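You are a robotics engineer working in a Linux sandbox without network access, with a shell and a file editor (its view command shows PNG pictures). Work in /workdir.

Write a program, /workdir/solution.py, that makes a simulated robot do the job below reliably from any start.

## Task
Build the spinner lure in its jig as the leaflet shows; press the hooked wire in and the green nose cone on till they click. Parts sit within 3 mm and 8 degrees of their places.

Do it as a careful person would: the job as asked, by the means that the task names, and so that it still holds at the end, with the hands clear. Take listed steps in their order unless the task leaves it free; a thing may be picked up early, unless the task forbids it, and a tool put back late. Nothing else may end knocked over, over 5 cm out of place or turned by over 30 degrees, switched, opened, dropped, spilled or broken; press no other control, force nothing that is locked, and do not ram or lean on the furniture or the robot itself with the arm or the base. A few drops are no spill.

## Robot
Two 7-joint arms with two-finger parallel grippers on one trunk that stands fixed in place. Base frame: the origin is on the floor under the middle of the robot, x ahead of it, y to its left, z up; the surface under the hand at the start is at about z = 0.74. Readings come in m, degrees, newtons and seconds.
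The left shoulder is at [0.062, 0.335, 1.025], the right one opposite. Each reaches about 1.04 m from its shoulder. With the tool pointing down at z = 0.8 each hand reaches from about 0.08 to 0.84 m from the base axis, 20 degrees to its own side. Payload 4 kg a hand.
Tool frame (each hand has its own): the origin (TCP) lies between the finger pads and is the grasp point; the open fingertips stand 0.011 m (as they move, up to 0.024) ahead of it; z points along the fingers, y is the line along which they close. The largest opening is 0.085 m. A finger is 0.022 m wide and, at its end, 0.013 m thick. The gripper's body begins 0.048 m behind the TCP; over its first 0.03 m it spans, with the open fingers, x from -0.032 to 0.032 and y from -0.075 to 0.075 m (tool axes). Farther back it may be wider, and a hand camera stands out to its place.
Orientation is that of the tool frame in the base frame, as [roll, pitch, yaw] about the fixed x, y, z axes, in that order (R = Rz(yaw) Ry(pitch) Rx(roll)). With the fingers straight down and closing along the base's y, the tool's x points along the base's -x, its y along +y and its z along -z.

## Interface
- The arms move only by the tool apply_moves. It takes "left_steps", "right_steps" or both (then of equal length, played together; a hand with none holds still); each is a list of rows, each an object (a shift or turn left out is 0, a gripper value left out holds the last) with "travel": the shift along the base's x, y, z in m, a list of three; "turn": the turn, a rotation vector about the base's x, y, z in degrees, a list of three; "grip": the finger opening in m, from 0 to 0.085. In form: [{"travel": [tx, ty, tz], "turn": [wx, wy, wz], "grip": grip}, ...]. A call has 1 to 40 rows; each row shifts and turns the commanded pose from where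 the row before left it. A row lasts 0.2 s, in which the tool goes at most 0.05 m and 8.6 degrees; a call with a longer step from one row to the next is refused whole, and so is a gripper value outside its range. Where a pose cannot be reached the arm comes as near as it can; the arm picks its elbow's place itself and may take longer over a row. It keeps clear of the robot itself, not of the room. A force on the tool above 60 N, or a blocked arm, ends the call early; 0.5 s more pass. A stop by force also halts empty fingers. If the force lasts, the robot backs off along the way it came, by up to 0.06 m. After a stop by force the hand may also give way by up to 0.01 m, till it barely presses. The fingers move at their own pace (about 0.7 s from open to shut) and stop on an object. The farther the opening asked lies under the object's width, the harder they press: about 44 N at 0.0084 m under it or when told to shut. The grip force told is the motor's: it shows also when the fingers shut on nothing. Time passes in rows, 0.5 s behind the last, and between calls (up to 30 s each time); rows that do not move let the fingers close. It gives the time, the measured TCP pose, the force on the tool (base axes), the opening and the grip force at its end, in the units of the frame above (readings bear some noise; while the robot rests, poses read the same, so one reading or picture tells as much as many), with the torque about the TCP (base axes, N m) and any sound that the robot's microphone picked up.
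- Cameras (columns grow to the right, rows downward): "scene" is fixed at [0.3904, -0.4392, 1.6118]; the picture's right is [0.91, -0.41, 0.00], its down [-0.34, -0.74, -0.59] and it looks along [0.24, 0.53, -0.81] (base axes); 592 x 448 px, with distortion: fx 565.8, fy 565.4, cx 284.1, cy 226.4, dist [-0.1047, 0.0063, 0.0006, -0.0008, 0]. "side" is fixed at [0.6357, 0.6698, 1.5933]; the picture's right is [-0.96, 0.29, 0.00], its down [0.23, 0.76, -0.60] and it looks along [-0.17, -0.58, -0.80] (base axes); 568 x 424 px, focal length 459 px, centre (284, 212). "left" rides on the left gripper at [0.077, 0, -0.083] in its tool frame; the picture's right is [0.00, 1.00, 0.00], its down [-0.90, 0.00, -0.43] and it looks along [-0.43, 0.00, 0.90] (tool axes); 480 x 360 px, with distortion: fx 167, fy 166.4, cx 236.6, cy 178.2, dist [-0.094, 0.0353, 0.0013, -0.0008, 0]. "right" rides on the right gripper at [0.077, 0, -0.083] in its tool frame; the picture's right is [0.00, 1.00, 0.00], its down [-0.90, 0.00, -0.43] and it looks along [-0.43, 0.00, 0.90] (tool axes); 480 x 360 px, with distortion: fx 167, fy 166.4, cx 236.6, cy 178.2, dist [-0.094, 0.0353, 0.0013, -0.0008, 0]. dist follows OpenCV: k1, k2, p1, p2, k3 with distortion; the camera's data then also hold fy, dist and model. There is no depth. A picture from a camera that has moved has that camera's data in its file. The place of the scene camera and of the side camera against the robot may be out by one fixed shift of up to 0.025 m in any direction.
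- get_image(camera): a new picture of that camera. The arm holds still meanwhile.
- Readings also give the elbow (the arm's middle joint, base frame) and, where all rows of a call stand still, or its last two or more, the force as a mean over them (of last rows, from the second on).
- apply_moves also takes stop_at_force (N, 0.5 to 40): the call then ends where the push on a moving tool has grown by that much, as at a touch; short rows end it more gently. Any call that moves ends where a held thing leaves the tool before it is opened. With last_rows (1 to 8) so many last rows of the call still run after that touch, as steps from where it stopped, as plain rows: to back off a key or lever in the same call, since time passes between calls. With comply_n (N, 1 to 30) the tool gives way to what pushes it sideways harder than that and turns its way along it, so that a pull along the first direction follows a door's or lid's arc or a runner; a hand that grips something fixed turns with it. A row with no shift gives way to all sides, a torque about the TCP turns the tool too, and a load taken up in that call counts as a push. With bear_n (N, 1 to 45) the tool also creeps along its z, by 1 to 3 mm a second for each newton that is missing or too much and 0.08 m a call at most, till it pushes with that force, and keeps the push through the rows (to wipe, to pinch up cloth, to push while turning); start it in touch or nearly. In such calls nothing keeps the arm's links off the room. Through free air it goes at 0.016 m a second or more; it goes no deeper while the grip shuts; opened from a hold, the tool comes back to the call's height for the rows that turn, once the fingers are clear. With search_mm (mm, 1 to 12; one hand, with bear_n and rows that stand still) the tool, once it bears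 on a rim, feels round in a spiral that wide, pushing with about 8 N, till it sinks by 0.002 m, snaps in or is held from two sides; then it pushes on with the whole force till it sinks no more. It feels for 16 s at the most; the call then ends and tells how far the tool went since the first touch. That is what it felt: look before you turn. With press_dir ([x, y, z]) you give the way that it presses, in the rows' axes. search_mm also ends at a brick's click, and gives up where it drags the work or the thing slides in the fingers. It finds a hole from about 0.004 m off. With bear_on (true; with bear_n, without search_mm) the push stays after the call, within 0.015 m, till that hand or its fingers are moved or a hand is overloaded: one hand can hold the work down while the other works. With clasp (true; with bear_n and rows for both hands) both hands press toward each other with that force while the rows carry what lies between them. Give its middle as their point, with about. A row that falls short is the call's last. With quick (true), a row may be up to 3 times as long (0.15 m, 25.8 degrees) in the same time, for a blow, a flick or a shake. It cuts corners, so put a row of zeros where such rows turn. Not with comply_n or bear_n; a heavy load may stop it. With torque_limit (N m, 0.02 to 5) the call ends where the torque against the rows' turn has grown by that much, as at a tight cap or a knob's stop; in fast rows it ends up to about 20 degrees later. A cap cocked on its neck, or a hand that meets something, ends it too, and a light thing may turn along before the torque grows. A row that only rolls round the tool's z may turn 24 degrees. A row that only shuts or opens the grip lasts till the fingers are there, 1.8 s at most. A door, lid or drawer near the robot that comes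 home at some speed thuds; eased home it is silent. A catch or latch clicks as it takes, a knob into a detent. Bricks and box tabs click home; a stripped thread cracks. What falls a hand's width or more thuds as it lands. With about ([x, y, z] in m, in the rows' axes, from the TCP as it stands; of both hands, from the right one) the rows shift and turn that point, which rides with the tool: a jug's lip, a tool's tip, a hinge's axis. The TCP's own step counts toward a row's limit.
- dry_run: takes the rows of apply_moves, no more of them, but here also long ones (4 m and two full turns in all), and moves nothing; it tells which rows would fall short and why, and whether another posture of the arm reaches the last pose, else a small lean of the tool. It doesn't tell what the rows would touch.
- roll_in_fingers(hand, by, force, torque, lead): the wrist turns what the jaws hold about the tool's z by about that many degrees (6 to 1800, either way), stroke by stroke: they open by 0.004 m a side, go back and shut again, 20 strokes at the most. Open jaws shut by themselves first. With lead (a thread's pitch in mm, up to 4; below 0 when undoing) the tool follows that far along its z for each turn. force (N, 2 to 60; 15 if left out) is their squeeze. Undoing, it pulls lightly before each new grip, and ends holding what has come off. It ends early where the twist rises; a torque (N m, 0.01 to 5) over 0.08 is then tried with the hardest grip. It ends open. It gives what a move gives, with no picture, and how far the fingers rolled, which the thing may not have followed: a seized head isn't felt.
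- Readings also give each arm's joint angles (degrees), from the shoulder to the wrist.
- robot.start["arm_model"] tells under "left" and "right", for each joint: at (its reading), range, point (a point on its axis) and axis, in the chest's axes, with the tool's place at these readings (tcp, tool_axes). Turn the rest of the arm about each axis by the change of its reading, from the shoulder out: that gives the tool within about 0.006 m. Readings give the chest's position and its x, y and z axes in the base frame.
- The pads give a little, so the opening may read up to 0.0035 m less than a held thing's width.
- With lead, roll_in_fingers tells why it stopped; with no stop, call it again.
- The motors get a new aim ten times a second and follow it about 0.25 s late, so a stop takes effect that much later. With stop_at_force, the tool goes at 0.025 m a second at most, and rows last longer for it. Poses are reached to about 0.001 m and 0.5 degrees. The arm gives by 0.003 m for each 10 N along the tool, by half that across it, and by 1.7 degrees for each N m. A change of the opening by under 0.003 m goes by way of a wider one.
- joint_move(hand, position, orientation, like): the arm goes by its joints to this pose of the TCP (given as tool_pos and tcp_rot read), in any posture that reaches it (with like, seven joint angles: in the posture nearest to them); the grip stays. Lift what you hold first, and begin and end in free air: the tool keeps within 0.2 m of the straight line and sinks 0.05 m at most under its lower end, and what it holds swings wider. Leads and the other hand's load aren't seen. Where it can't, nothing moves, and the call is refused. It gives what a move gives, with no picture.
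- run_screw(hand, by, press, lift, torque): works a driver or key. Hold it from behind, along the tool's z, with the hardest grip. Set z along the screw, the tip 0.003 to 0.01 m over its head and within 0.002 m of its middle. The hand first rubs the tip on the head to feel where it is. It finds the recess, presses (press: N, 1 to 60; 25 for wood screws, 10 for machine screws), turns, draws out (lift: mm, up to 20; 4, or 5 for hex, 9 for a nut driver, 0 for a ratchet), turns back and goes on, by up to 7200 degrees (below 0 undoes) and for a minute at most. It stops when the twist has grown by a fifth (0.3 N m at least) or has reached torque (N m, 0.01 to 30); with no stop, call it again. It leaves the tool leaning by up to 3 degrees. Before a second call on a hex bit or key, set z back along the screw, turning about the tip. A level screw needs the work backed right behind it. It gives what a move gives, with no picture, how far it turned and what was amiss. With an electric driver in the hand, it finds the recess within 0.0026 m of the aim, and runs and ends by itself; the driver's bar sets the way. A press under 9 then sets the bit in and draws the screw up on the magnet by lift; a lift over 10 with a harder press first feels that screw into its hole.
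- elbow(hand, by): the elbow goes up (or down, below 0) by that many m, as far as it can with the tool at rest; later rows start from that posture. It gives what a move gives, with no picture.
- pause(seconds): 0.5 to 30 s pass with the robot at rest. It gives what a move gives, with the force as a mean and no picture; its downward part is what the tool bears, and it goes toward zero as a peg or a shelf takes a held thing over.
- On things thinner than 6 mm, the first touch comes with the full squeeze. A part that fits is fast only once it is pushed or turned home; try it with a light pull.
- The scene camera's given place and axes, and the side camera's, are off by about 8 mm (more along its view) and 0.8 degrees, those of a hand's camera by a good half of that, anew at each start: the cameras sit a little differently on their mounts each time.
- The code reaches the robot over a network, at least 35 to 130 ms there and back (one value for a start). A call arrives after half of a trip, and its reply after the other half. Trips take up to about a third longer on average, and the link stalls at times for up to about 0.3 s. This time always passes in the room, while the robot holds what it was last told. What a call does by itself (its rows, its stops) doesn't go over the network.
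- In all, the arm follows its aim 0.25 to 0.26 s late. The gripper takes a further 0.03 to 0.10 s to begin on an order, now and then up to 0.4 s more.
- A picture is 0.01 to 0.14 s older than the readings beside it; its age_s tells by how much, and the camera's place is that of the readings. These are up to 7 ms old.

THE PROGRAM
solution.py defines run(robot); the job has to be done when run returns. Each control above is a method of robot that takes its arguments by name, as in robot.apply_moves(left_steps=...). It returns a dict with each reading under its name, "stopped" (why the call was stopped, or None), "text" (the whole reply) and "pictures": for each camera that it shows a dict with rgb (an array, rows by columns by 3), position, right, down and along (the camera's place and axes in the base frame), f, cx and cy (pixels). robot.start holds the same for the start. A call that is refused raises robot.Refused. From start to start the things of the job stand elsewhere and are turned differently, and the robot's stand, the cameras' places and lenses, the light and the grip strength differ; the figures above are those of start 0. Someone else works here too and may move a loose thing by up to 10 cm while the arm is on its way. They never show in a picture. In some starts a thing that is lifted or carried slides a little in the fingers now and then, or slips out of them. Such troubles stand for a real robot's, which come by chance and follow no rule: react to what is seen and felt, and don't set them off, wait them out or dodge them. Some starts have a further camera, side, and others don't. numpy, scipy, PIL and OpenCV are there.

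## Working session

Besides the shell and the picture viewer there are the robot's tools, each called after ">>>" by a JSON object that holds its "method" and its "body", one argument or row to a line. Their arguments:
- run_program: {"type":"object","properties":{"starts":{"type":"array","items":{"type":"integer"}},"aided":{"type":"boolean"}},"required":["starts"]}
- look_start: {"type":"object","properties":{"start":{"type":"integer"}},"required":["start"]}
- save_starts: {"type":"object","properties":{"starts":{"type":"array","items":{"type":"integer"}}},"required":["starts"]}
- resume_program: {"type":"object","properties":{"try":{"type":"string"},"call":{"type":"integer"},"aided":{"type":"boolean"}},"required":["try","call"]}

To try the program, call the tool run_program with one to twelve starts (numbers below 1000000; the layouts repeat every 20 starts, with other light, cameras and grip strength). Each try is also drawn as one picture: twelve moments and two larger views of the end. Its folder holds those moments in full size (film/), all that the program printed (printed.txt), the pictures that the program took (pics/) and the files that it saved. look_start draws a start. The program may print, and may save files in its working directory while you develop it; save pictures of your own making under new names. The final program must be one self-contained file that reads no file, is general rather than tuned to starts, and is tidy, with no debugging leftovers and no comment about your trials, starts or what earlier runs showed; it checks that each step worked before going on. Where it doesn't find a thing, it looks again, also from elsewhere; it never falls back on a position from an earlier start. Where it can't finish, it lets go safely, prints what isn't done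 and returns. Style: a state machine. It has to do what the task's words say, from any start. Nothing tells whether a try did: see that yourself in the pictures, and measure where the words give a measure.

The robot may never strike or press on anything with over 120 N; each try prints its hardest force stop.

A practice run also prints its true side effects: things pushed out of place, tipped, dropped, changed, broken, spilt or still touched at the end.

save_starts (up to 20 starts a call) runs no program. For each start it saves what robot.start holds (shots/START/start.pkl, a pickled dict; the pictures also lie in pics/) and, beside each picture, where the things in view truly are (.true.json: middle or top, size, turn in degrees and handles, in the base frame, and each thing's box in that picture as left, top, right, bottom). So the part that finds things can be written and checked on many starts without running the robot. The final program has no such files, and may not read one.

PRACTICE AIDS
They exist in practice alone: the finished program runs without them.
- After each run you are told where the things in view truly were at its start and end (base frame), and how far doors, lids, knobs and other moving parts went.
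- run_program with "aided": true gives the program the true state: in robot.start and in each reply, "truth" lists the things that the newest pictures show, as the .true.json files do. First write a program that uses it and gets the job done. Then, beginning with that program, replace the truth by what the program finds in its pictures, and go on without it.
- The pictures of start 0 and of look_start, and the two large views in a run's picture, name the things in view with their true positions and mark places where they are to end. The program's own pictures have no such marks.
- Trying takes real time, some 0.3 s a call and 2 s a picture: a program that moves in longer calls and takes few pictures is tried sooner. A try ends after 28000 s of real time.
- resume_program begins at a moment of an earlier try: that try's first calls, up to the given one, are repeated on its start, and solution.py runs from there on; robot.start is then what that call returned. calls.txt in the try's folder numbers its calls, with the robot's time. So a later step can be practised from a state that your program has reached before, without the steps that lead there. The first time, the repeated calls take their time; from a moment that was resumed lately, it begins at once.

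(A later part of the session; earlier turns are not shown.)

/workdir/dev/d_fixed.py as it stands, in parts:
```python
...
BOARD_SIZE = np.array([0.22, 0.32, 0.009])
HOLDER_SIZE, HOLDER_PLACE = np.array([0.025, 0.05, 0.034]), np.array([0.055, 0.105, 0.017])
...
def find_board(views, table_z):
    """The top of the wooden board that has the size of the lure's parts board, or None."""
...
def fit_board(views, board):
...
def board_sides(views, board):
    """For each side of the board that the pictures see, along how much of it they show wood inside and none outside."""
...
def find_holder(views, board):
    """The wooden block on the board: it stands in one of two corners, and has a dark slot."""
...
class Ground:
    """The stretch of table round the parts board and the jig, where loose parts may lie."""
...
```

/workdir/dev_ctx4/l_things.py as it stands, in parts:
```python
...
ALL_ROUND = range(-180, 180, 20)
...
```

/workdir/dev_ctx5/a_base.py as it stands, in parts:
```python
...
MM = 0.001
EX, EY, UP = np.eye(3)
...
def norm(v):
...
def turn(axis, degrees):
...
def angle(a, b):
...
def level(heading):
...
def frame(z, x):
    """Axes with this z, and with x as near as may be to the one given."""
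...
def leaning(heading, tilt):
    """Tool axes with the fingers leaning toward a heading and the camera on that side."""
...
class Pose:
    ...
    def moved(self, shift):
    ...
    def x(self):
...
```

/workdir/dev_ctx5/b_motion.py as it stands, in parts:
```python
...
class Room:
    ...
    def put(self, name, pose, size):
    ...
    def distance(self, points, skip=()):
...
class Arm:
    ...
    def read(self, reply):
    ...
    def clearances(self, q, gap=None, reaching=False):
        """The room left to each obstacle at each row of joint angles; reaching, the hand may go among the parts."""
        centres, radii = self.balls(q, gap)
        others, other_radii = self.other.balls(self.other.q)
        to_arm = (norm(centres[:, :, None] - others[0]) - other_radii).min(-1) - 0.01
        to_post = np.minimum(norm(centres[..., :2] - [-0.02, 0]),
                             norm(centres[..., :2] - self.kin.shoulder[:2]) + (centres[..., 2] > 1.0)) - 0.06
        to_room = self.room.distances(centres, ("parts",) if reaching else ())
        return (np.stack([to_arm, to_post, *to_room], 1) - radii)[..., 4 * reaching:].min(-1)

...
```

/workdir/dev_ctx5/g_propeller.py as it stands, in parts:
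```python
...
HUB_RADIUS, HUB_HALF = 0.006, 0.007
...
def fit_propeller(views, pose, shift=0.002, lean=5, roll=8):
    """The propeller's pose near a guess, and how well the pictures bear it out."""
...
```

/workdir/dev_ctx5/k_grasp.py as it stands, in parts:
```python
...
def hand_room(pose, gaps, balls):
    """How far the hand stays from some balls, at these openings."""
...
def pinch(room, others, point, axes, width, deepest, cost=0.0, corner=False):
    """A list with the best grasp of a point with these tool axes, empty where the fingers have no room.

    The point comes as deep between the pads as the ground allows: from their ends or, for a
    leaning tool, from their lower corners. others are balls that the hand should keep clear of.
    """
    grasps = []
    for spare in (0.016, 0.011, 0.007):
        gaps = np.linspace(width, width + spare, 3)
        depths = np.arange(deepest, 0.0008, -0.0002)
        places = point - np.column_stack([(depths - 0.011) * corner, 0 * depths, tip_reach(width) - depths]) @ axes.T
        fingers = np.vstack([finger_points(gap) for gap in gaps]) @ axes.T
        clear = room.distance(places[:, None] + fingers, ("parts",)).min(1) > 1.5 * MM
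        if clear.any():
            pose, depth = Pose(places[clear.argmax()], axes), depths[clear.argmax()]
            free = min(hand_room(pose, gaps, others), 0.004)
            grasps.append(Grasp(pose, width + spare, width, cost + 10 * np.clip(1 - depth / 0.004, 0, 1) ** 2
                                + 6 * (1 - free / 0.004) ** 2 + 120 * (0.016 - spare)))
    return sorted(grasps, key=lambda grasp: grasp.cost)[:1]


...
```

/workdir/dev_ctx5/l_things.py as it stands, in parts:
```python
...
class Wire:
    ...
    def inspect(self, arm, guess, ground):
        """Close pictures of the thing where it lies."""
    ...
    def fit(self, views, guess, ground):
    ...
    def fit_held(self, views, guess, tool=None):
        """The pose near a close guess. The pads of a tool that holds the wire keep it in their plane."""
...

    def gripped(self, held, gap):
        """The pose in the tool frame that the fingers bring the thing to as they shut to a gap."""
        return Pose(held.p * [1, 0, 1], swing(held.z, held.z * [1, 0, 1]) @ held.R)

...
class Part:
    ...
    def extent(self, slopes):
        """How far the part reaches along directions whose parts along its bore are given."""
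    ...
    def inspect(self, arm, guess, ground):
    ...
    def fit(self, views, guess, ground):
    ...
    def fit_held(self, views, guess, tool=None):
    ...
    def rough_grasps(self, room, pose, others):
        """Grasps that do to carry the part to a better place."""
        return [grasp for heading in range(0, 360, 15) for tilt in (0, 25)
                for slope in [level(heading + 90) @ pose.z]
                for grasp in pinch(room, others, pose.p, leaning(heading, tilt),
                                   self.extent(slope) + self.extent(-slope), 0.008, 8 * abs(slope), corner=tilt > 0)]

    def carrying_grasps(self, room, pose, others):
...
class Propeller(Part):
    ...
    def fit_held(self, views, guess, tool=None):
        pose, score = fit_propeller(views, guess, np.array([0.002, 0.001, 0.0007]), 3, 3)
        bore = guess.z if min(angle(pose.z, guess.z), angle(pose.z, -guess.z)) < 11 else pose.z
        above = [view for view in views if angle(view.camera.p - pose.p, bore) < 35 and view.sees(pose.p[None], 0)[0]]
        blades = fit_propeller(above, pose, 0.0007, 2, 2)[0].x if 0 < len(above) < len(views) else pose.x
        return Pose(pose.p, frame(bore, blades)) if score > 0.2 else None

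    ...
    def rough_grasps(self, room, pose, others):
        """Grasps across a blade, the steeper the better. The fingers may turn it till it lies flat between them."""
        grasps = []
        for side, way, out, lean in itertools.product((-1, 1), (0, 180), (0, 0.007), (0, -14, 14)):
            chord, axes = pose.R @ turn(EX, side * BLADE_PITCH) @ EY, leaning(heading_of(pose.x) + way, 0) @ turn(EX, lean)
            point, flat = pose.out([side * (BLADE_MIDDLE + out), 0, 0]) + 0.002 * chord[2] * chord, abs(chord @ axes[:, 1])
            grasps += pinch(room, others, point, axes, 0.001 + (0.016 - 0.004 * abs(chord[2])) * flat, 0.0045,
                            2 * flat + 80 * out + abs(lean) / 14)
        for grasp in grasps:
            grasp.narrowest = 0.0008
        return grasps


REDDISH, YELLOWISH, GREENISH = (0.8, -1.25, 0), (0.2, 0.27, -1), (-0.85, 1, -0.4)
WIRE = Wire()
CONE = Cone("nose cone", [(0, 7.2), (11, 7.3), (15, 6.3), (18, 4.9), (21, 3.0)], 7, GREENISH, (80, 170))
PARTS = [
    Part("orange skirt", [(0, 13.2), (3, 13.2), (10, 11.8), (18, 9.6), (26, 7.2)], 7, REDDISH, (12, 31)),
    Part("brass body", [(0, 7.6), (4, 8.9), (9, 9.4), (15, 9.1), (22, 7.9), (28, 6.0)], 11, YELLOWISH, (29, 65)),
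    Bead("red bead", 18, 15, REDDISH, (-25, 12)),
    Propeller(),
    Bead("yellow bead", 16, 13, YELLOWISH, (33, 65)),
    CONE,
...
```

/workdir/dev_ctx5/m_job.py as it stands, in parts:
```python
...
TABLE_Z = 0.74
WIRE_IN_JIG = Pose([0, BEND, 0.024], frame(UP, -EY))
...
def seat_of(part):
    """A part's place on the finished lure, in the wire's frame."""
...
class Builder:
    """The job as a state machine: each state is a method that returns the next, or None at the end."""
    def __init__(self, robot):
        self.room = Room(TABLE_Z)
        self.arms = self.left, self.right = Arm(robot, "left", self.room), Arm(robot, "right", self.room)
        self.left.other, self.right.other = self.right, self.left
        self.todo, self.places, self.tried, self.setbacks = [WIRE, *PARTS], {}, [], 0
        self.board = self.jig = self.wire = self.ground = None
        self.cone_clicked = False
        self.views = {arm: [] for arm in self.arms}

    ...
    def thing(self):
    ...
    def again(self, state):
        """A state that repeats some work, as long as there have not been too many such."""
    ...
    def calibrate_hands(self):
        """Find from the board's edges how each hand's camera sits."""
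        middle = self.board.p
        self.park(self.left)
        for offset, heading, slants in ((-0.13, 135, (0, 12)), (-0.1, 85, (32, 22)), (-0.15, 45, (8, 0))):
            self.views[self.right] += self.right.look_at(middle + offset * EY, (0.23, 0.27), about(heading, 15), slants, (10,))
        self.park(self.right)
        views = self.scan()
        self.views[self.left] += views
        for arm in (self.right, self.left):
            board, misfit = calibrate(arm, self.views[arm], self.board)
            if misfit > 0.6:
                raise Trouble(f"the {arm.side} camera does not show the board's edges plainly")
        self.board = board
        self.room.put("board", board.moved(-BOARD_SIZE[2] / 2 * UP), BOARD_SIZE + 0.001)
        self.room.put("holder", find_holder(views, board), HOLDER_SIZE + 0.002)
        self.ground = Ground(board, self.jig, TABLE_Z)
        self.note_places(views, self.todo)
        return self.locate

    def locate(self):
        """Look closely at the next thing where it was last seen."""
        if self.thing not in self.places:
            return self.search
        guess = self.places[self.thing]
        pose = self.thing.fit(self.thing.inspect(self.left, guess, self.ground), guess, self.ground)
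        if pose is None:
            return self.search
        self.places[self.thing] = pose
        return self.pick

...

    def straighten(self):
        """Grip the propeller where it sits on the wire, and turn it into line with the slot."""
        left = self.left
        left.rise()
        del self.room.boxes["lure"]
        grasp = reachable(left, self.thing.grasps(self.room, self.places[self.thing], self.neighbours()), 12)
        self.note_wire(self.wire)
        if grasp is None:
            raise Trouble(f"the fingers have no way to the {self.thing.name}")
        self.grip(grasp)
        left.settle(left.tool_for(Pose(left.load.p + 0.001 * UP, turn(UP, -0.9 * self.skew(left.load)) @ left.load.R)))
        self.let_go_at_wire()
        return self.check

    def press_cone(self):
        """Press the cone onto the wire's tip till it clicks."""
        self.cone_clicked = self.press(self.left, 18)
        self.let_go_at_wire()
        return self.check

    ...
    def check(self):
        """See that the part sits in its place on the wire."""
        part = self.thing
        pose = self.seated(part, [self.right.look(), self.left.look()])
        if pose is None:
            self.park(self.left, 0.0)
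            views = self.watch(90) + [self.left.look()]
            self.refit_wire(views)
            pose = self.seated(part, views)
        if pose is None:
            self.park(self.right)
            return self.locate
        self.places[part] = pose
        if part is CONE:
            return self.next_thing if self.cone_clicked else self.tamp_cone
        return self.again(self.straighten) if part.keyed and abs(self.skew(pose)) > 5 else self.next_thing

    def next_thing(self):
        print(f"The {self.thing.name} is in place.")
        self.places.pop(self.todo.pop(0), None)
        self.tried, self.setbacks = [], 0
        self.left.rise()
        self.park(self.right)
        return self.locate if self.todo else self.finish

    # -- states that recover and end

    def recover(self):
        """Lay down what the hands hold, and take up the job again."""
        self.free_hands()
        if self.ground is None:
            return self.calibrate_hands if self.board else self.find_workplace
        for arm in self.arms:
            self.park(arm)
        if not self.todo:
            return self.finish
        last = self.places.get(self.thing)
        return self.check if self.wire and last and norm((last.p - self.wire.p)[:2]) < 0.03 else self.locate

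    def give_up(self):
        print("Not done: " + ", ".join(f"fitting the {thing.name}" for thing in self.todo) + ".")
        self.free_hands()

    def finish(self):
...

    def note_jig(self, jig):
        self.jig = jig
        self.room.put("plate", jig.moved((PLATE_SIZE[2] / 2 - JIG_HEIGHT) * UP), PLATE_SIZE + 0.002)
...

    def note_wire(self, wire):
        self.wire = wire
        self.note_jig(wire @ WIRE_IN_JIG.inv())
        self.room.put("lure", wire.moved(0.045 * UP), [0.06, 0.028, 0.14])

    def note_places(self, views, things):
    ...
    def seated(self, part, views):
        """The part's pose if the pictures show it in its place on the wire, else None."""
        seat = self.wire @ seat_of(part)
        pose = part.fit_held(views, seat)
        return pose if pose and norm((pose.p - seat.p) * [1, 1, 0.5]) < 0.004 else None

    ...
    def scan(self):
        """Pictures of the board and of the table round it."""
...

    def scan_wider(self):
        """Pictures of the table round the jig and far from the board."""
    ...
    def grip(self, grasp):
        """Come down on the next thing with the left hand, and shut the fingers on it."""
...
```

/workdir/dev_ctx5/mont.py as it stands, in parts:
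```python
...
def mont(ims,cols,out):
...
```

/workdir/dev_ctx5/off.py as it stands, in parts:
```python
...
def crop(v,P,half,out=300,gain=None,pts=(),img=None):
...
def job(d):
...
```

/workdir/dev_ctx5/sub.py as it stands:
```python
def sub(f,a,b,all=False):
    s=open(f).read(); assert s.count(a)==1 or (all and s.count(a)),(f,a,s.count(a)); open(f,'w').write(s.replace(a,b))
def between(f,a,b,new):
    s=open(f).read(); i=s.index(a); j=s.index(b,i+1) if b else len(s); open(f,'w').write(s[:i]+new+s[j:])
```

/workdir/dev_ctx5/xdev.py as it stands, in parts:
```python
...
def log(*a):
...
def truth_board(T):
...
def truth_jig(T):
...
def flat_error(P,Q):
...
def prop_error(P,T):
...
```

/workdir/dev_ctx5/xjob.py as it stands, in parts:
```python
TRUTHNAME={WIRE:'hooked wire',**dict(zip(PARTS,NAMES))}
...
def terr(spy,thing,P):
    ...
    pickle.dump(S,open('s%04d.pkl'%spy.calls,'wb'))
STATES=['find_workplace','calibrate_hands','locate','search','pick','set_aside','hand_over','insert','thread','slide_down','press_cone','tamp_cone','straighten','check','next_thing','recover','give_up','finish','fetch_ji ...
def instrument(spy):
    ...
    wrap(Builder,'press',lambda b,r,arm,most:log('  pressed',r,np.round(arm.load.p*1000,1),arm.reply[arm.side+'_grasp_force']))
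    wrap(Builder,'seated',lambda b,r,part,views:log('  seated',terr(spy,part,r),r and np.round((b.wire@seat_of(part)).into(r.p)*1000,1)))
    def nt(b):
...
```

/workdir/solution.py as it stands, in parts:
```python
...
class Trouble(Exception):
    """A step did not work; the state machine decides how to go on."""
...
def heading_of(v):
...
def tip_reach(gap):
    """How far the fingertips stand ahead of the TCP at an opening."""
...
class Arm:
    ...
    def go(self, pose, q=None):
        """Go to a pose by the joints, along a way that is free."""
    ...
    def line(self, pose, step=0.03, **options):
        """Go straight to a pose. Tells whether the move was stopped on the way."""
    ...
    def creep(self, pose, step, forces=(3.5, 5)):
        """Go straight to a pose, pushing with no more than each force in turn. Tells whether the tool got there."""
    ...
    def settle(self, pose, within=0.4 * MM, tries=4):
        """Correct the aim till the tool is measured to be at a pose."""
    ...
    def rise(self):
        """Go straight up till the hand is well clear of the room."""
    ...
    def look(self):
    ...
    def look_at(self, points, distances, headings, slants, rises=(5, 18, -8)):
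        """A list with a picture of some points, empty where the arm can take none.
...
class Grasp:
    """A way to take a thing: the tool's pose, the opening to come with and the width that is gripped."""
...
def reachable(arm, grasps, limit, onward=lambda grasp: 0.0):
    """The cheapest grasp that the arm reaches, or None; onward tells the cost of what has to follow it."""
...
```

View /workdir/runs/021_start52/film.png

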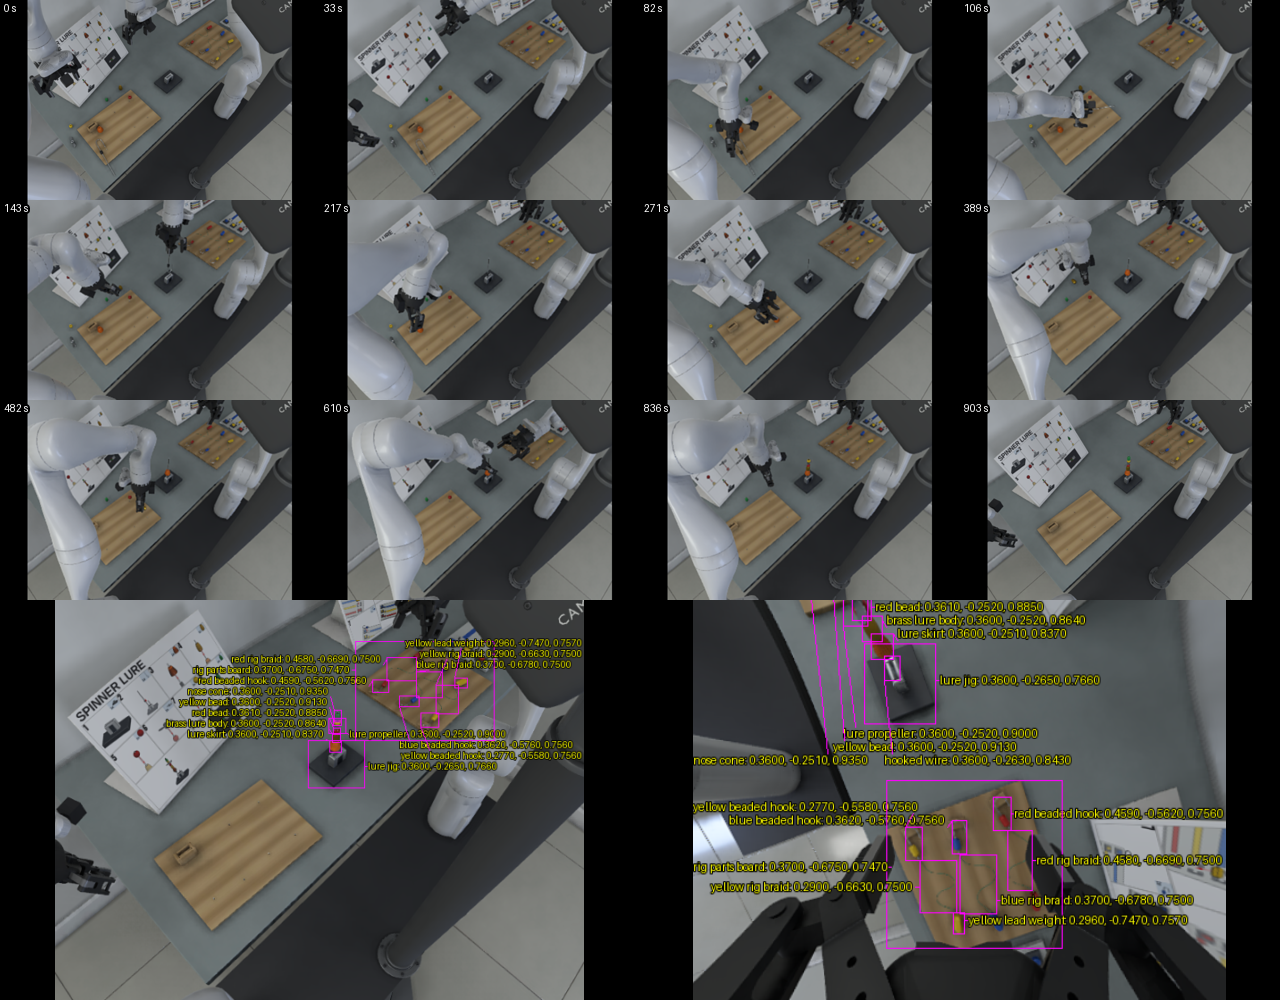

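```bash
cd /workdir/dev && cat > /tmp/ed.py <<'EOF'
exec(open('/workdir/dev/sub.py').read())
sub('b_motion.py','''        to_post = np.minimum(norm(centres[..., :2] - [-0.02, 0]),
                             norm(centres[..., :2] - self.kin.shoulder[:2]) + (centres[..., 2] > 1.0)) - 0.06
''','''        posts = ([-0.02, 0], 2.0, 0.06), (self.kin.shoulder[:2], 1.0, 0.06), (self.other.kin.shoulder[:2], 1.13, 0.085)
        to_post = np.min([norm(centres[..., :2] - foot) - radius + (centres[..., 2] > top) for foot, top, radius in posts], 0)
''')
# soft leaflets, off-centre rough grasps
sub('k_grasp.py','''        clear = room.distance(places[:, None] + fingers, ("parts",)).min(1) > 1.5 * MM
''','''        clear = room.distance(places[:, None] + fingers, ("parts", *room.screens)).min(1) > 1.5 * MM
''')
sub('k_grasp.py','''            free = min(hand_room(pose, gaps, others), 0.004)
''','''            free = min(hand_room(pose, gaps, others), room.distance(pose.p + fingers, ("parts",)).min() + 0.005, 0.004)
''')
sub('l_things.py','''        return [grasp for heading in range(0, 360, 15) for tilt in (0, 25)
                for slope in [level(heading + 90) @ pose.z]
                for grasp in pinch(room, others, pose.p, leaning(heading, tilt),
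                                   self.extent(slope) + self.extent(-slope), 0.008, 8 * abs(slope), corner=tilt > 0)]
''','''        return [grasp for heading in range(0, 360, 15) for tilt, aside in ((0, 0), (25, 0), (0, 0.0075), (0, -0.0075))
                for slope in [level(heading + 90) @ pose.z]
                for grasp in pinch(room, others, pose.p + aside * level(heading), leaning(heading, tilt),
                                   self.extent(slope) + self.extent(-slope), 0.008, 8 * abs(slope) + 300 * abs(aside),
                                   corner=tilt > 0)]
''')
sub('l_things.py','''angle(pose.z, -guess.z)) < 11 else''','''angle(pose.z, -guess.z)) < 18 else''')
sub('l_things.py','''    def gripped(self, held, gap):
        flip =''','''    def fit_seated(self, views, seat):
        return self.fit_held(views, seat)

    def gripped(self, held, gap):
        flip =''')
sub('l_things.py','''    def gripped(self, held, gap):
        if gap > HUB_RADIUS:''','''    def fit_seated(self, views, seat):
        """On the wire it may have spun to any heading."""
        pose, _ = max((fit_propeller(views, seat @ Pose([0, 0, 0], turn(UP, heading)), 0.001, 3, 1)
                       for heading in range(-90, 90, 15)), key=lambda result: result[1])
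        return self.fit_held(views, Pose(seat.p, frame(seat.z, pose.x)))

    def gripped(self, held, gap):
        if gap > HUB_RADIUS:''')
sub('m_job.py','''pose = part.fit_held(views, seat)''','''pose = part.fit_seated(views, seat)''')
# board
sub('m_job.py','''        self.board = board
        self.room.put("board", board.moved(-BOARD_SIZE[2] / 2 * UP), BOARD_SIZE + 0.001)
        self.room.put("holder", find_holder(views, board), HOLDER_SIZE + 0.002)
        self.ground = Ground(board, self.jig, TABLE_Z)
        self.note_places(views, self.todo)
        return self.locate
''','''        self.note_board(board, views)
        return self.locate
''')
sub('m_job.py','''        guess = self.places[self.thing]
        pose = self.thing.fit(self.thing.inspect(self.left, guess, self.ground), guess, self.ground)
''','''        guess, board = self.places[self.thing], self.board
        views = self.thing.inspect(self.left, guess, self.ground)
        if min(board_sides(views, board), default=1) < 0.3:
            self.survey()
            if norm(self.board.p - board.p) > 0.008:
                return self.again(self.locate)
        pose = self.thing.fit(views, guess, self.ground)
''')
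sub('m_job.py','''            views = self.scan()
            self.note_places(views, self.todo)
            if thing''','''            views = self.survey()
            if thing''')
sub('m_job.py','''    def note_jig(self, jig):''','''    def note_board(self, board, views):
        self.board, self.ground = board, Ground(board, self.jig, TABLE_Z)
        self.room.put("board", board.moved(-BOARD_SIZE[2] / 2 * UP), BOARD_SIZE + 0.001)
        self.room.put("holder", find_holder(views, board), HOLDER_SIZE + 0.002)
        self.note_places(views, self.todo)

    def note_jig(self, jig):''')
sub('m_job.py','''    def scan_wider(self):''','''    def survey(self):
        """Find the board and the loose things anew, and give the pictures."""
        views = self.scan()
        self.note_board(fit_board(views, find_board(views, TABLE_Z) or self.board), views)
        return views

    def scan_wider(self):''')
EOF
python3 /tmp/ed.py
cat > /tmp/t1.py <<'EOF'
exec(open('/workdir/dev/off.py').read())
import itertools
for d in sorted(glob.glob('/workdir/runs/02[01]_*')):
    r=os.path.basename(d); V=job(r); out=[]
    W=[v for v in V if v.tag.startswith('calibrate') and v.cam=='left']
    t0=time.time(); B=find_board(W,.74); T=truth_board(W[-1].truth); B2=fit_board(W,B)
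    print(r,len(W),flat_error(B,T),flat_error(B2,T),'%.1fs'%(time.time()-t0))
    for tag,g in itertools.groupby(V,key=lambda v:v.tag):
        g=list(g)
        if tag in('check:propeller','check:yellow bead','check:nose cone'):
            T=g[-1].truth; wire=truth_jig(T); wire=Pose(wire.p,wire.R if wire.x[0]>0 else turn(UP,180)@wire.R)@WIRE_IN_JIG
            t0=time.time(); P=PARTS[3].fit_seated(g[:2],wire@seat_of(PARTS[3])); t=time.time()-t0
            print('    ',tag,len(g),P and prop_error(P,g[1].truth),g[1].truth['lure propeller']['yaw'],'%.1fs'%t)
EOF
python3 /tmp/t1.py
```

```text
020_start20 5 [-0.  0.  0.] 0.0 [-0.2  0.6 -0. ] 0.0 2.8s
     check:propeller 2 [-0.3  0.7 -1.9] yaw 1 tilt 0/0 -78.0 1.3s
     check:propeller 2 [-0.   0.8  2.3] yaw -1 tilt 0/0 -87.0 1.3s
     check:yellow bead 2 [-0.4  0.  -1.1] yaw 0 tilt 0/0 -87.0 1.3s
     check:nose cone 2 [ 0.4 -0.1  1.6] yaw 0 tilt 0/0 -87.0 1.3s
020_start44 5 [-0.  0.  0.] 0.0 [ 0.   0.2 -0. ] -0.0 2.5s
     check:propeller 2 [ 0.  -1.4  0.6] yaw -0 tilt 0/0 89.0 1.2s
     check:yellow bead 2 [ 1.2 -0.2 -2. ] yaw -3 tilt 0/0 90.0 1.2s
     check:nose cone 2 [ 0.7 -0.5 -1.4] yaw 1 tilt 0/0 90.0 1.2s
020_start45 5 [-0.  0.  0.] 0.0 [-0.  0. -0.] 0.0 2.4s
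     check:propeller 2 [-0.1  0.7 -1.1] yaw 1 tilt 0/180 -85.0 1.2s
     check:yellow bead 2 [-0.7  0.6 -1.7] yaw 1 tilt 0/180 -85.0 1.2s
     check:nose cone 2 [0.3 1.5 0. ] yaw -1 tilt 0/180 -85.0 1.3s
020_start47 5 [-0.  0.  0.] 0.0 [ 0.1  0.7 -0. ] 0.0 2.5s
     check:propeller 2 [ 0.1 -0.  -1.6] yaw -1 tilt 0/0 88.0 1.3s
     check:yellow bead 2 [-0.3 -0.6  1.1] yaw -0 tilt 0/0 88.0 1.3s
     check:nose cone 2 [-0.1  0.1  1.6] yaw -1 tilt 0/0 88.0 1.2s
020_start48 5 [-0.  5.  0.] 0.0 [-0.1  0.2 -0. ] 0.1 2.5s
020_start49 5 [-0.  0.  0.] 0.0 [-0.   0.3 -0. ] 0.1 2.5s
     check:propeller 2 [-0.1  0.9  0.8] yaw -2 tilt 0/0 -89.0 1.2s
     check:yellow bead 2 [ 0.   1.4 -0.5] yaw -4 tilt 0/0 -89.0 1.2s
     check:nose cone 2 [-0.7  0.5 -0.2] yaw -0 tilt 0/0 -89.0 1.2s
021_start51 5 [-0.  0.  0.] 0.0 [-0.1  0.4 -0. ] 0.0 2.5s
021_start52 5 [-1. -0.  0.] -3.0 [-0.   0.2 -0. ] -0.1 2.7s
     check:propeller 2 [-0.9 -0.6 -0.3] yaw 0 tilt 0/0 -88.0 1.2s
     check:yellow bead 2 [-0.3  0.2  0.7] yaw -0 tilt 0/0 -88.0 1.2s
     check:nose cone 2 [0.3 1.6 0.5] yaw -0 tilt 0/0 -87.0 1.4s
021_start54 5 [5. 0. 0.] 0.0 [-0.2  0.2  0. ] 0.0 2.5s
     check:propeller 2 [-0.2  1.3  0.3] yaw -2 tilt 0/0 -90.0 1.2s
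     check:yellow bead 2 [-0.3  0.4  1.9] yaw -2 tilt 0/0 -90.0 1.3s
     check:nose cone 2 [ 0.7 -0.4 -1.1] yaw -3 tilt 0/0 -90.0 1.2s
021_start55 5 [-0.  1.  0.] 0.0 [ 0.2  0.7 -0. ] -0.3 2.5s
     check:propeller 2 [-0.1 -0.7 -1. ] yaw 0 tilt 0/0 95.0 1.3s
     check:yellow bead 2 [ 0.2 -0.1  0.9] yaw 1 tilt 0/0 95.0 1.2s
     check:nose cone 2 [ 0.1 -1.1  1.5] yaw 0 tilt 0/0 96.0 1.2s
021_start58 5 [1. 2. 0.] 0.0 [-0.2 -0.  -0. ] 0.4 2.5s
     check:propeller 2 [-0.1 -0.7 -0.8] yaw 0 tilt 0/0 95.0 1.3s
     check:propeller 2 [ 0.9 -0.3 -0.8] yaw -2 tilt 0/0 87.0 1.3s
     check:propeller 2 [-0.5 -1.1  0.4] yaw -0 tilt 0/0 100.0 1.3s
     check:propeller 2 [-0.1 -1.7  0.6] yaw -0 tilt 0/0 96.0 1.3s
     check:propeller 2 [-0.4 -0.7  0.2] yaw -2 tilt 0/0 89.0 1.4s
     check:yellow bead 2 [ 0.5  0.6 -0.5] yaw 0 tilt 0/0 89.0 1.3s
     check:nose cone 2 [ 1.   0.3 -0.2] yaw -1 tilt 0/0 90.0 1.2s
021_start65 5 [-0.  0.  0.] 0.0 [-0.4  0.2 -0. ] 0.0 2.6s
     check:propeller 2 [-0.2  0.1 -1.2] yaw -1 tilt 0/0 -92.0 1.3s
     check:yellow bead 2 [0.8 0.4 2.2] yaw -0 tilt 0/0 -93.0 1.3s
     check:nose cone 2 [ 0.3 -0.7  1.5] yaw -3 tilt 0/0 -92.0 1.3s
021_start68 5 [-0.  0.  0.] 0.0 [ 0.   0.1 -0. ] 0.0 2.6s
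     check:propeller 2 [ 0.1 -0.8 -0.2] yaw -1 tilt 0/0 -95.0 1.2s
     check:yellow bead 2 [ 0.2 -1.9 -1.5] yaw -1 tilt 0/0 -95.0 1.3s
     check:nose cone 2 [-0.2 -0.4 -2.1] yaw 4 tilt 0/0 -96.0 1.2s
```

```bash
cd /workdir/dev && grep -h -A3 "^check:nose" ../runs/02[01]_*/log.txt | grep "TRUE\|seated" | cut -c1-80; cat > /tmp/ed.py <<'EOF'
exec(open('/workdir/dev/sub.py').read())
between('m_job.py','    def straighten(self):','    def press_cone(self):','')
sub('m_job.py','''        self.places[part] = pose
        if part is CONE:
            return self.next_thing if self.cone_clicked else self.tamp_cone
        return self.again(self.straighten) if part.keyed and abs(self.skew(pose)) > 5 else self.next_thing
''','''        self.places[part] = pose
        if part is CONE and not self.cone_clicked:
            return self.tamp_cone
        return self.check_blades if part.keyed else self.next_thing

    def check_blades(self):
        """See from above that the propeller, which spins freely on the wire, lies along the slot."""
        self.note_wire(self.wire)
        self.left.rise()
        views = self.left.look_at((self.wire @ seat_of(PROPELLER)).p, (0.16, 0.19), ALL_ROUND, (14, 24), (22, 10))
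        self.blades = self.seated(PROPELLER, views + [self.right.look()])
        if self.blades is None:
            raise Trouble("the propeller is not to be seen on the wire")
        return self.again(self.straighten) if abs(self.skew(self.blades)) > 4 + self.setbacks / 3 else self.next_thing

    def straighten(self):
        """Close the fingers loosely round one of the propeller's blades, which turns it toward the slot's line."""
        left, skew = self.left, self.skew(self.blades)
        heading = heading_of(self.blades.x) - np.clip(skew + 2 * np.sign(skew), -30, 30)
        grasp = reachable(left, PROPELLER.guiding_grasps(Pose((self.wire @ seat_of(PROPELLER)).p, turn(UP, heading))), 12)
        if grasp is None:
            raise Trouble("the fingers have no way to the propeller's blades")
        left.grip(grasp.opening)
        left.go(grasp.above, grasp.q)
        if left.creep(grasp.pose, 0.005):
            left.settle(grasp.pose)
            left.grip(grasp.width)
            left.grip(grasp.opening)
        left.line(grasp.above, 0.015)
        return self.check_blades
''')
sub('m_job.py','''        self.board = self.jig = self.wire = self.ground = None
''','''        self.board = self.jig = self.wire = self.ground = self.blades = None
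''')
sub('m_job.py','''        self.room.put("lure", wire.moved(0.045 * UP), [0.06, 0.028, 0.14])
''','''        height = 0.14 + 0.017 * self.cone_clicked
        self.room.put("lure", wire.moved((height / 2 - 0.025) * UP), [0.06, 0.028, height])
''')
sub('l_things.py','''            grasp.narrowest = 0.0008
        return grasps
''','''            grasp.narrowest = 0.0008
        return grasps

    def guiding_grasps(self, pose):
        """Loose grasps that bring a blade of the threaded propeller to where this pose has it."""
        return [Grasp(Pose(pose.p - 0.026 * level(inward) - 0.007 * UP - tip_reach(0.015) * axes[:, 2], axes), 0.052, 0.015, cost)
                for inward in heading_of(pose.x) + np.array([0, 180]) for way, tilt, cost in ((0, 15, 0), (180, -15, 0), (0, 28, 1))
                for axes in [leaning(inward + way, tilt)]]
''')
sub('l_things.py','''WIRE = Wire()
''','''WIRE, PROPELLER = Wire(), Propeller()
''')
sub('l_things.py','''    Propeller(),
''','''    PROPELLER,
''')
sub('xjob.py',"'fetch_jig','review'","'check_blades'")
sub('xjob.py',"log('  seated',terr(spy,part,r),","log('  seated',terr(spy,part,r),r and part.keyed and 'skew %.1f true %s'%(b.skew(r),T.get(TRUTHNAME[part],{}).get('yaw')),")
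EOF
python3 /tmp/ed.py; cat build.sh; sed -i "s/^RESUME=.*/RESUME=('020_start20',327,'check_blades')/" xjob.py; sh build.sh xdev.py xjob.py; grep -n "^RESUME" ../solution.py
```

```text
  seated [-0.3 -0.3 -0.3] tilt 0/0 yaw -11 [-0.1 -0.8  1.3]
  TRUE [0.511, -0.101, 0.935] 92.0 0 jig [0.511, -0.114] -89.0
  seated [-0.3 -0.1 -0.8] tilt 0/0 yaw 7 [ 0.1 -0.5  0.7]
  TRUE [0.411, -0.152, 0.935] -92.0 0 jig [0.41, -0.165] -90.0
  seated [-0.1 -0.4  0. ] tilt 0/0 yaw 0 [-0.1 -0.5  1.5]
  TRUE [0.41, -0.152, 0.935] -89.0 0 jig [0.41, -0.165] -90.0
  seated [ 0.1 -0.7 -0.3] tilt 0/0 yaw 2 [-0.1 -0.1  1.2]
  TRUE [0.51, -0.151, 0.935] 89.0 0 jig [0.51, -0.165] -90.0
  seated [0.2 0.7 0.7] tilt 0/0 yaw 0 [-1.6 -0.   2.2]
  TRUE [0.41, -0.302, 0.935] -93.0 0 jig [0.41, -0.315] -90.0
  seated [-0.4 -0.8  0. ] tilt 0/0 yaw -2 [-0.1 -0.3  1.5]
  TRUE [0.36, -0.251, 0.935] -90.0 0 jig [0.36, -0.265] -90.0
  seated [ 0.1 -0.1 -0.1] tilt 0/0 yaw -11 [-0.7 -0.2  1.4]
  TRUE [0.41, -0.251, 0.935] -87.0 0 jig [0.41, -0.264] -89.0
  seated [ 0.4 -0.3 -0.3] tilt 0/0 yaw -0 [-0.8  0.9  1.1]
  TRUE [0.361, -0.251, 0.935] 93.0 0 jig [0.362, -0.264] -89.0
  seated [ 0.2 -0.5 -0.2] tilt 0/0 yaw 1 [-0.9  0.9  1.3]
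  TRUE [0.511, -0.3, 0.935] 88.0 0 jig [0.511, -0.313] -89.0
  seated [-0.3 -0.7 -0. ] tilt 0/0 yaw 9 [-0.  -0.6  1.4]
  TRUE [0.41, -0.151, 0.935] -90.0 0 jig [0.41, -0.164] -89.0
  seated [ 0.1 -0.5  0.3] tilt 0/0 yaw -86 [-0.4 -0.3  1.8]
  TRUE [0.464, -0.1, 0.935] -93.0 0 jig [0.464, -0.113] -93.0
cd /workdir/dev; cat [a-w]_*.py "$@" > ../solution.py; python3 -m py_compile ../solution.py
2492:RESUME=('020_start20',327,'check_blades')
```

>>> {"method": "resume_program", "body": {
  "try": "020_start20",
  "call": 327,
  "aided": true
}}

```text
start 20: the program ran to its end; ended at 1030 s after 232 calls; force stops 0; side effects: none; picture: runs/022_start20/film.png
truly, at the start (base frame, m): lure skirt middle [0.514, 0.304, 0.762], turned -109.0 degrees; brass lure body middle [0.547, 0.376, 0.763], turned 143.0 degrees; red bead middle [0.463, 0.431, 0.747], turned 52.0 degrees; lure propeller middle [0.577, 0.426, 0.747], turned -157.0 degrees; yellow bead middle [0.542, 0.058, 0.746], turned -83.0 degrees; hooked wire middle [0.404, 0.323, 0.75], turned 66.0 degrees; nose cone middle [0.669, 0.253, 0.754], turned -156.0 degrees; lure parts board middle [0.52, 0.245, 0.761], turned -90.0 degrees; lure jig middle [0.51, -0.115, 0.766], turned -90.0 degrees
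truly, at the end (base frame, m): lure skirt middle [0.51, -0.101, 0.837], turned -110.0 degrees; brass lure body middle [0.51, -0.102, 0.864], turned 66.0 degrees; red bead middle [0.51, -0.102, 0.885], turned 43.0 degrees; lure propeller middle [0.51, -0.102, 0.9], turned -89.0 degrees; yellow bead middle [0.511, -0.102, 0.913], turned -67.0 degrees; hooked wire middle [0.51, -0.113, 0.843], turned -90.0 degrees; nose cone middle [0.51, -0.102, 0.935], turned 91.0 degrees; yellow beaded hook middle [0.427, -0.408, 0.756], turned -82.0 degrees; blue beaded hook middle [0.512, -0.425, 0.756], turned -96.0 degrees; yellow rig braid middle [0.441, -0.513, 0.75]; rig parts board middle [0.52, -0.525, 0.747], turned -90.0 degrees; red beaded hook middle [0.609, -0.412, 0.756], turned -76.0 degrees; yellow lead weight middle [0.446, -0.597, 0.757], turned -104.0 degrees; red rig braid middle [0.608, -0.519, 0.75]; lure jig middle [0.51, -0.115, 0.766], turned -90.0 degrees; blue lead weight middle [0.52, -0.622, 0.757], turned -80.0 degrees
Setback: the propeller is not to be seen on the wire.
The propeller is in place.
The yellow bead is in place.
The nose cone is in place.
The lure is built.
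```

```bash
cd /workdir/runs && cut -c1-150 022_start20/log.txt | grep -A8 "check\|straight" | head -70; cat > /tmp/t3.py <<'EOF'
exec(open('/workdir/dev/off.py').read())
V=job('022_start20'); ims=[]
for v in V:
    if v.tag.startswith('check_bl'):
        ims.append(crop(v,v.truth['lure propeller']['centre'],.045,260))
print(len(ims)); mont(ims,'/tmp/m.png',4) if 0 else None
import inspect; print(inspect.getsource(M))
EOF
python3 /tmp/t3.py
```

```text
check_blades:propeller c328 p0 t596 cpu1
    unseen propeller
  seated None None None
  !! the propeller is not to be seen on the wire
recover:propeller c332 p2 t600 cpu3
check:propeller c334 p2 t608 cpu3
    unseen propeller
  seated None None None
  shaft 3 [ 0.8 -0.2 -0. ] dir 0.5 tilt 0.0 roll 0
    unseen propeller
  seated None None None
locate:propeller c343 p7 t626 cpu7
  at [ -10.3 -224.7  143. ] yaw 53 tilt 0/95 search
search:propeller c347 p9 t638 cpu10
--
check:propeller c445 p27 t849 cpu35
  seated [ 0.4 -0.2 -0.8] yaw 1 tilt 0/180 skew 1.8 true -89.0 [-0.5 -0.6 -0.7]
check_blades:propeller c447 p29 t849 cpu36
  seated [-0.2  0.5  0.2] yaw 0 tilt 0/180 skew 1.0 true -89.0 [-1.3 -1.1  0.2]
  TRUE [0.51, -0.102, 0.9] -89.0 180 jig [0.51, -0.115] -90.0
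next_thing:propeller c451 p31 t854 cpu38
locate:yellow bead c452 p31 t859 cpu38
  places(5) yell [-1.   0.4  1.2] tilt 0/0 | nose [0.2 0.3 0.3] tilt 0/0 yaw -24
  at [-0.6  0.3  0.5] tilt 0/0 pick
pick:yellow bead c470 p38 t884 cpu45
  grasp cost 0.2 open 32/16 head -105 tilt 38 [-7.6 -0.  20.2]
--
check:yellow bead c502 p42 t941 cpu46
  seated [-0.6  0.1  0. ] tilt 0/0 False [ 0.3 -0.2 -0.4]
  TRUE [0.511, -0.102, 0.913] -67.0 0 jig [0.51, -0.115] -90.0
next_thing:yellow bead c504 p44 t941 cpu47
locate:nose cone c505 p44 t945 cpu47
  at [ 0.  -0.  -0.5] tilt 0/0 yaw 0 pick
pick:nose cone c512 p46 t955 cpu48
  grasp cost 0.0 open 31/15 head 24 tilt 38 [-5.1 -0.  17.1]
  gap 14.9 [0.7 0.2 0.5]
--
check:nose cone c551 p50 t1017 cpu51
  seated [-0.   0.2 -0.4] tilt 0/0 yaw -4 skew -4.0 true 91.0 [-0.4 -0.9  1.2]
check_blades:nose cone c553 p52 t1017 cpu51
  seated [-0.   0.3  2.1] yaw -0 tilt 0/180 skew 0.1 true -89.0 [-0.5 -0.9  2.1]
  TRUE [0.51, -0.102, 0.935] 91.0 0 jig [0.51, -0.115] -90.0
next_thing:nose cone c557 p54 t1021 cpu53
finish: c558 p54 t1026 cpu53
END t1030 calls 559 pics 54 {'apply_moves': (90, 115), 'joint_move': (87, 134), 'get_image': (54, 29)}
6
import sys,pickle,cv2,numpy as np
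def mont(ims,cols,out):
    h=max(i.shape[0] for i in ims); w=max(i.shape[1] for i in ims)
    rows=-(-len(ims)//cols); M=np.zeros((rows*h,cols*w,3),np.uint8)
    for k,i in enumerate(ims): M[k//cols*h:k//cols*h+i.shape[0],k%cols*w:k%cols*w+i.shape[1]]=i
    cv2.imwrite(out,M[:,:,::-1])
def project(p,P):
    P=np.atleast_2d(P)-p['position']; z=P@p['along']; x=P@p['right']/z; y=P@p['down']/z
    k1,k2,p1,p2,k3=p.get('dist',np.zeros(5)); r=x*x+y*y; g=1+r*(k1+r*(k2+r*k3))
    return np.stack([p['f']*(x*g+2*p1*x*y+p2*(r+2*x*x))+p['cx'],p.get('fy',p['f'])*(y*g+p1*(r+2*y*y)+2*p2*x*y)+p['cy']],-1)
def crop(p,uv,half,out=400,gain=1):
    s=out/(2*half); M=np.array([[s,0,out/2-s*uv[0]],[0,s,out/2-s*uv[1]]])
    return np.clip(cv2.warpAffine(p['rgb'],M,(out,out),flags=cv2.INTER_CUBIC)*float(gain),0,255).astype(np.uint8)
def load(d,i): return pickle.load(open(f'{d}/p{i:03d}.pkl','rb'))
```

```bash
cd /workdir/dev && cat > xtest.py <<'EOF'
def _test(self):
    base=Builder.skew
    for off in (12,-25,8,60,-7):
        for o in (off,0):
            log('== aim',o)
            Builder.skew=lambda s,p,o=o:(base(s,p)-o+90)%180-90
            self.setbacks=0; st=self.check_blades
            while st.__name__!='next_thing' and st.__name__!='give_up': st=st()
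    return self.next_thing
Builder.test=_test
EOF
sed -i "s/^RESUME=.*/RESUME=('021_start65',CALL,'test')/" xjob.py; grep "^next_thing:nose" ../runs/021_start65/log.txt; c=$(grep "^next_thing:nose" ../runs/021_start65/log.txt | sed 's/.* c\([0-9]*\) p.*/\1/'); sed -i "s/CALL/$c/" xjob.py; sh build.sh xdev.py xjob.py xtest.py; grep "^RESUME" xjob.py
```

```text
next_thing:nose cone c410 p78 t707 cpu61
RESUME=('021_start65',410,'test')
```

>>> {"method": "resume_program", "body": {
  "try": "021_start65",
  "call": 410,
  "aided": true
}}

```text
start 65: the program ran to its end; ended at 1192 s after 256 calls; force stops 0; side effects: none; picture: runs/023_start65/film.png
truly, at the start (base frame, m): lure skirt middle [0.312, 0.182, 0.762], turned -126.0 degrees; brass lure body middle [0.536, -0.003, 0.754], turned 161.0 degrees; red bead middle [0.562, 0.155, 0.747], turned -139.0 degrees; lure propeller middle [0.453, 0.021, 0.747], turned 157.0 degrees; yellow bead middle [0.338, 0.395, 0.746], turned -105.0 degrees; hooked wire middle [0.515, 0.375, 0.743], turned 85.0 degrees; nose cone middle [0.378, 0.081, 0.763], turned -142.0 degrees; lure jig middle [0.41, -0.165, 0.766], turned -90.0 degrees; lure parts board middle [0.42, 0.195, 0.761], turned -90.0 degrees; lure leaflet middle [0.738, 0.035, 0.873], turned -78.0 degrees
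truly, at the end (base frame, m): lure skirt middle [0.411, -0.151, 0.837], turned -68.0 degrees; brass lure body middle [0.411, -0.151, 0.864], turned 173.0 degrees; red bead middle [0.41, -0.151, 0.885], turned -148.0 degrees; lure propeller middle [0.411, -0.151, 0.9], turned -58.0 degrees; yellow bead middle [0.411, -0.151, 0.913], turned -55.0 degrees; hooked wire middle [0.411, -0.162, 0.843], turned -90.0 degrees; nose cone middle [0.411, -0.151, 0.935], turned -101.0 degrees; blue beaded hook middle [0.412, -0.476, 0.756], turned -96.0 degrees; yellow beaded hook middle [0.327, -0.458, 0.756], turned -82.0 degrees; lure jig middle [0.411, -0.164, 0.766], turned -89.0 degrees; red beaded hook middle [0.509, -0.462, 0.756], turned -76.0 degrees; yellow rig braid middle [0.341, -0.563, 0.75]; blue rig braid middle [0.421, -0.578, 0.75]; rig parts board middle [0.42, -0.575, 0.747], turned -90.0 degrees; red rig braid middle [0.508, -0.569, 0.75]; lure leaflet middle [0.738, 0.035, 0.873], turned -78.0 degrees
Setback: the fingers have no way to the propeller's blades.
Setback: the fingers have no way to the nose cone.
Setback: the fingers have no way to the nose cone.
Setback: the fingers have no way to the nose cone.
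Setback: the fingers have no way to the nose cone.
Setback: the fingers have no way to the nose cone.
Setback: the fingers have no way to the nose cone.
Setback: the fingers have no way to the nose cone.
Setback: the fingers have no way to the nose cone.
Setback: the fingers have no way to the nose cone.
Setback: the fingers have no way to the nose cone.
Not done: fitting the nose cone.
```

```bash
cd /workdir/runs && cut -c1-150 023_start65/log.txt | grep -v "^check_bl" | head -90
```

```text
== aim 12
  seated [-0.5  0.3 -0. ] yaw 0 tilt 0/0 skew -0.2 true -78.0 [-1.1  0.2 -0. ]
== aim 0
  seated [-0.6  0.2 -0.1] yaw -0 tilt 0/0 skew 11.3 true -78.0 [-1.   0.2 -0.2]
straighten:nose cone c418 p4 t713 cpu5
  seated [-0.2 -1.5  0.9] yaw -1 tilt 0/0 skew 1.1 true -88.0 [0.8 0.6 0.8]
== aim -25
  seated [ 0.6 -0.2  0.2] yaw 0 tilt 0/0 skew 26.8 true -88.0 [-0.5  1.4  0.2]
straighten:nose cone c436 p8 t736 cpu10
  seated [-0.6 -1.6 -0.4] yaw 1 tilt 0/0 skew 1.6 true -114.0 [ 0.8  0.2 -0.4]
== aim 0
  seated [-0.4 -1.3 -0.6] yaw 1 tilt 0/0 skew -23.5 true -114.0 [ 0.5  0.4 -0.6]
straighten:nose cone c450 p12 t756 cpu15
  seated [ 0.2 -1.6  0.6] yaw 1 tilt 0/0 skew 1.5 true -89.0 [0.8 0.9 0.5]
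== aim 8
  seated [ 0.2 -1.6  0.2] yaw 0 tilt 0/0 skew -7.1 true -89.0 [0.8 0.9 0.1]
straighten:nose cone c469 p16 t782 cpu21
  seated [ 0.1  0.1 -0.4] yaw -1 tilt 0/0 skew 4.2 true -77.0 [-0.9  0.9 -0.4]
== aim 0
  seated [ 0.1  0.1 -0.2] yaw -0 tilt 0/0 skew 12.4 true -77.0 [-0.8  0.9 -0.2]
straighten:nose cone c487 p20 t805 cpu25
  seated [ 0.2 -1.3  1. ] yaw 0 tilt 0/0 skew 3.0 true -87.0 [0.6 1.  1. ]
== aim 60
  seated [ 0.3 -1.4  1.1] yaw -0 tilt 0/0 skew -57.6 true -87.0 [0.7 1.  1.1]
straighten:nose cone c501 p24 t824 cpu29
  seated [-0.1 -0.5  0.8] yaw 0 tilt 0/0 skew -28.2 true -58.0 [-0.2  0.6  0.8]
straighten:nose cone c516 p26 t846 cpu33
  !! the fingers have no way to the propeller's blades
recover:nose cone c516 p26 t846 cpu33
check:nose cone c518 p26 t859 cpu33
    unseen nose cone
  seated None None None
  shaft 3 [ 1.8 -7.   0. ] dir 1.0 tilt 0.0 roll 0
  seated None None None
locate:nose cone c527 p31 t873 cpu34
  at [-0.5  0.2  0.5] tilt 0/0 yaw 1 pick
pick:nose cone c531 p33 t882 cpu36
set_aside:nose cone c531 p33 t882 cpu37
  !! the fingers have no way to the nose cone
recover:nose cone c531 p33 t882 cpu39
check:nose cone c533 p33 t893 cpu39
    unseen nose cone
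  seated None None None
  shaft 3 [ 1.7 -5.9  0. ] dir 1.3 tilt 0.0 roll -0
  seated None None None
locate:nose cone c542 p38 t906 cpu40
  at [-0.6  0.  -0.3] tilt 0/0 yaw 1 pick
pick:nose cone c546 p40 t916 cpu43
set_aside:nose cone c546 p40 t916 cpu44
  !! the fingers have no way to the nose cone
recover:nose cone c546 p40 t916 cpu46
check:nose cone c548 p40 t927 cpu46
    unseen nose cone
  seated None None None
  shaft 3 [ 2.  -5.1  0. ] dir 1.3 tilt 0.0 roll -0
  seated None None None
locate:nose cone c557 p45 t940 cpu47
  at [-0.8  0.1  0.6] tilt 0/0 yaw 1 pick
pick:nose cone c561 p47 t950 cpu50
set_aside:nose cone c561 p47 t950 cpu50
  !! the fingers have no way to the nose cone
recover:nose cone c561 p47 t950 cpu52
check:nose cone c563 p47 t960 cpu52
    unseen nose cone
  seated None None None
  shaft 3 [ 1.3 -6.4  0. ] dir 1.3 tilt 0.0 roll -0
  seated None None None
locate:nose cone c572 p52 t974 cpu54
  at [-0.6  0.2  0.3] tilt 0/0 yaw 2 pick
pick:nose cone c576 p54 t983 cpu56
set_aside:nose cone c576 p54 t983 cpu57
  !! the fingers have no way to the nose cone
recover:nose cone c576 p54 t983 cpu60
check:nose cone c578 p54 t994 cpu60
    unseen nose cone
  seated None None None
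  shaft 3 [ 1.7 -5.5  0. ] dir 1.4 tilt 0.0 roll -0
  seated None None None
locate:nose cone c587 p59 t1008 cpu61
  at [-0.6  0.2  0.2] tilt 0/0 yaw 1 pick
pick:nose cone c591 p61 t1018 cpu63
set_aside:nose cone c591 p61 t1018 cpu64
  !! the fingers have no way to the nose cone
recover:nose cone c591 p61 t1018 cpu68
check:nose cone c593 p61 t1030 cpu68
    unseen nose cone
  seated None None None
  shaft 3 [ 1.5 -4.3  0. ] dir 1.1 tilt 0.0 roll -0
  seated None None None
locate:nose cone c602 p66 t1043 cpu69
```

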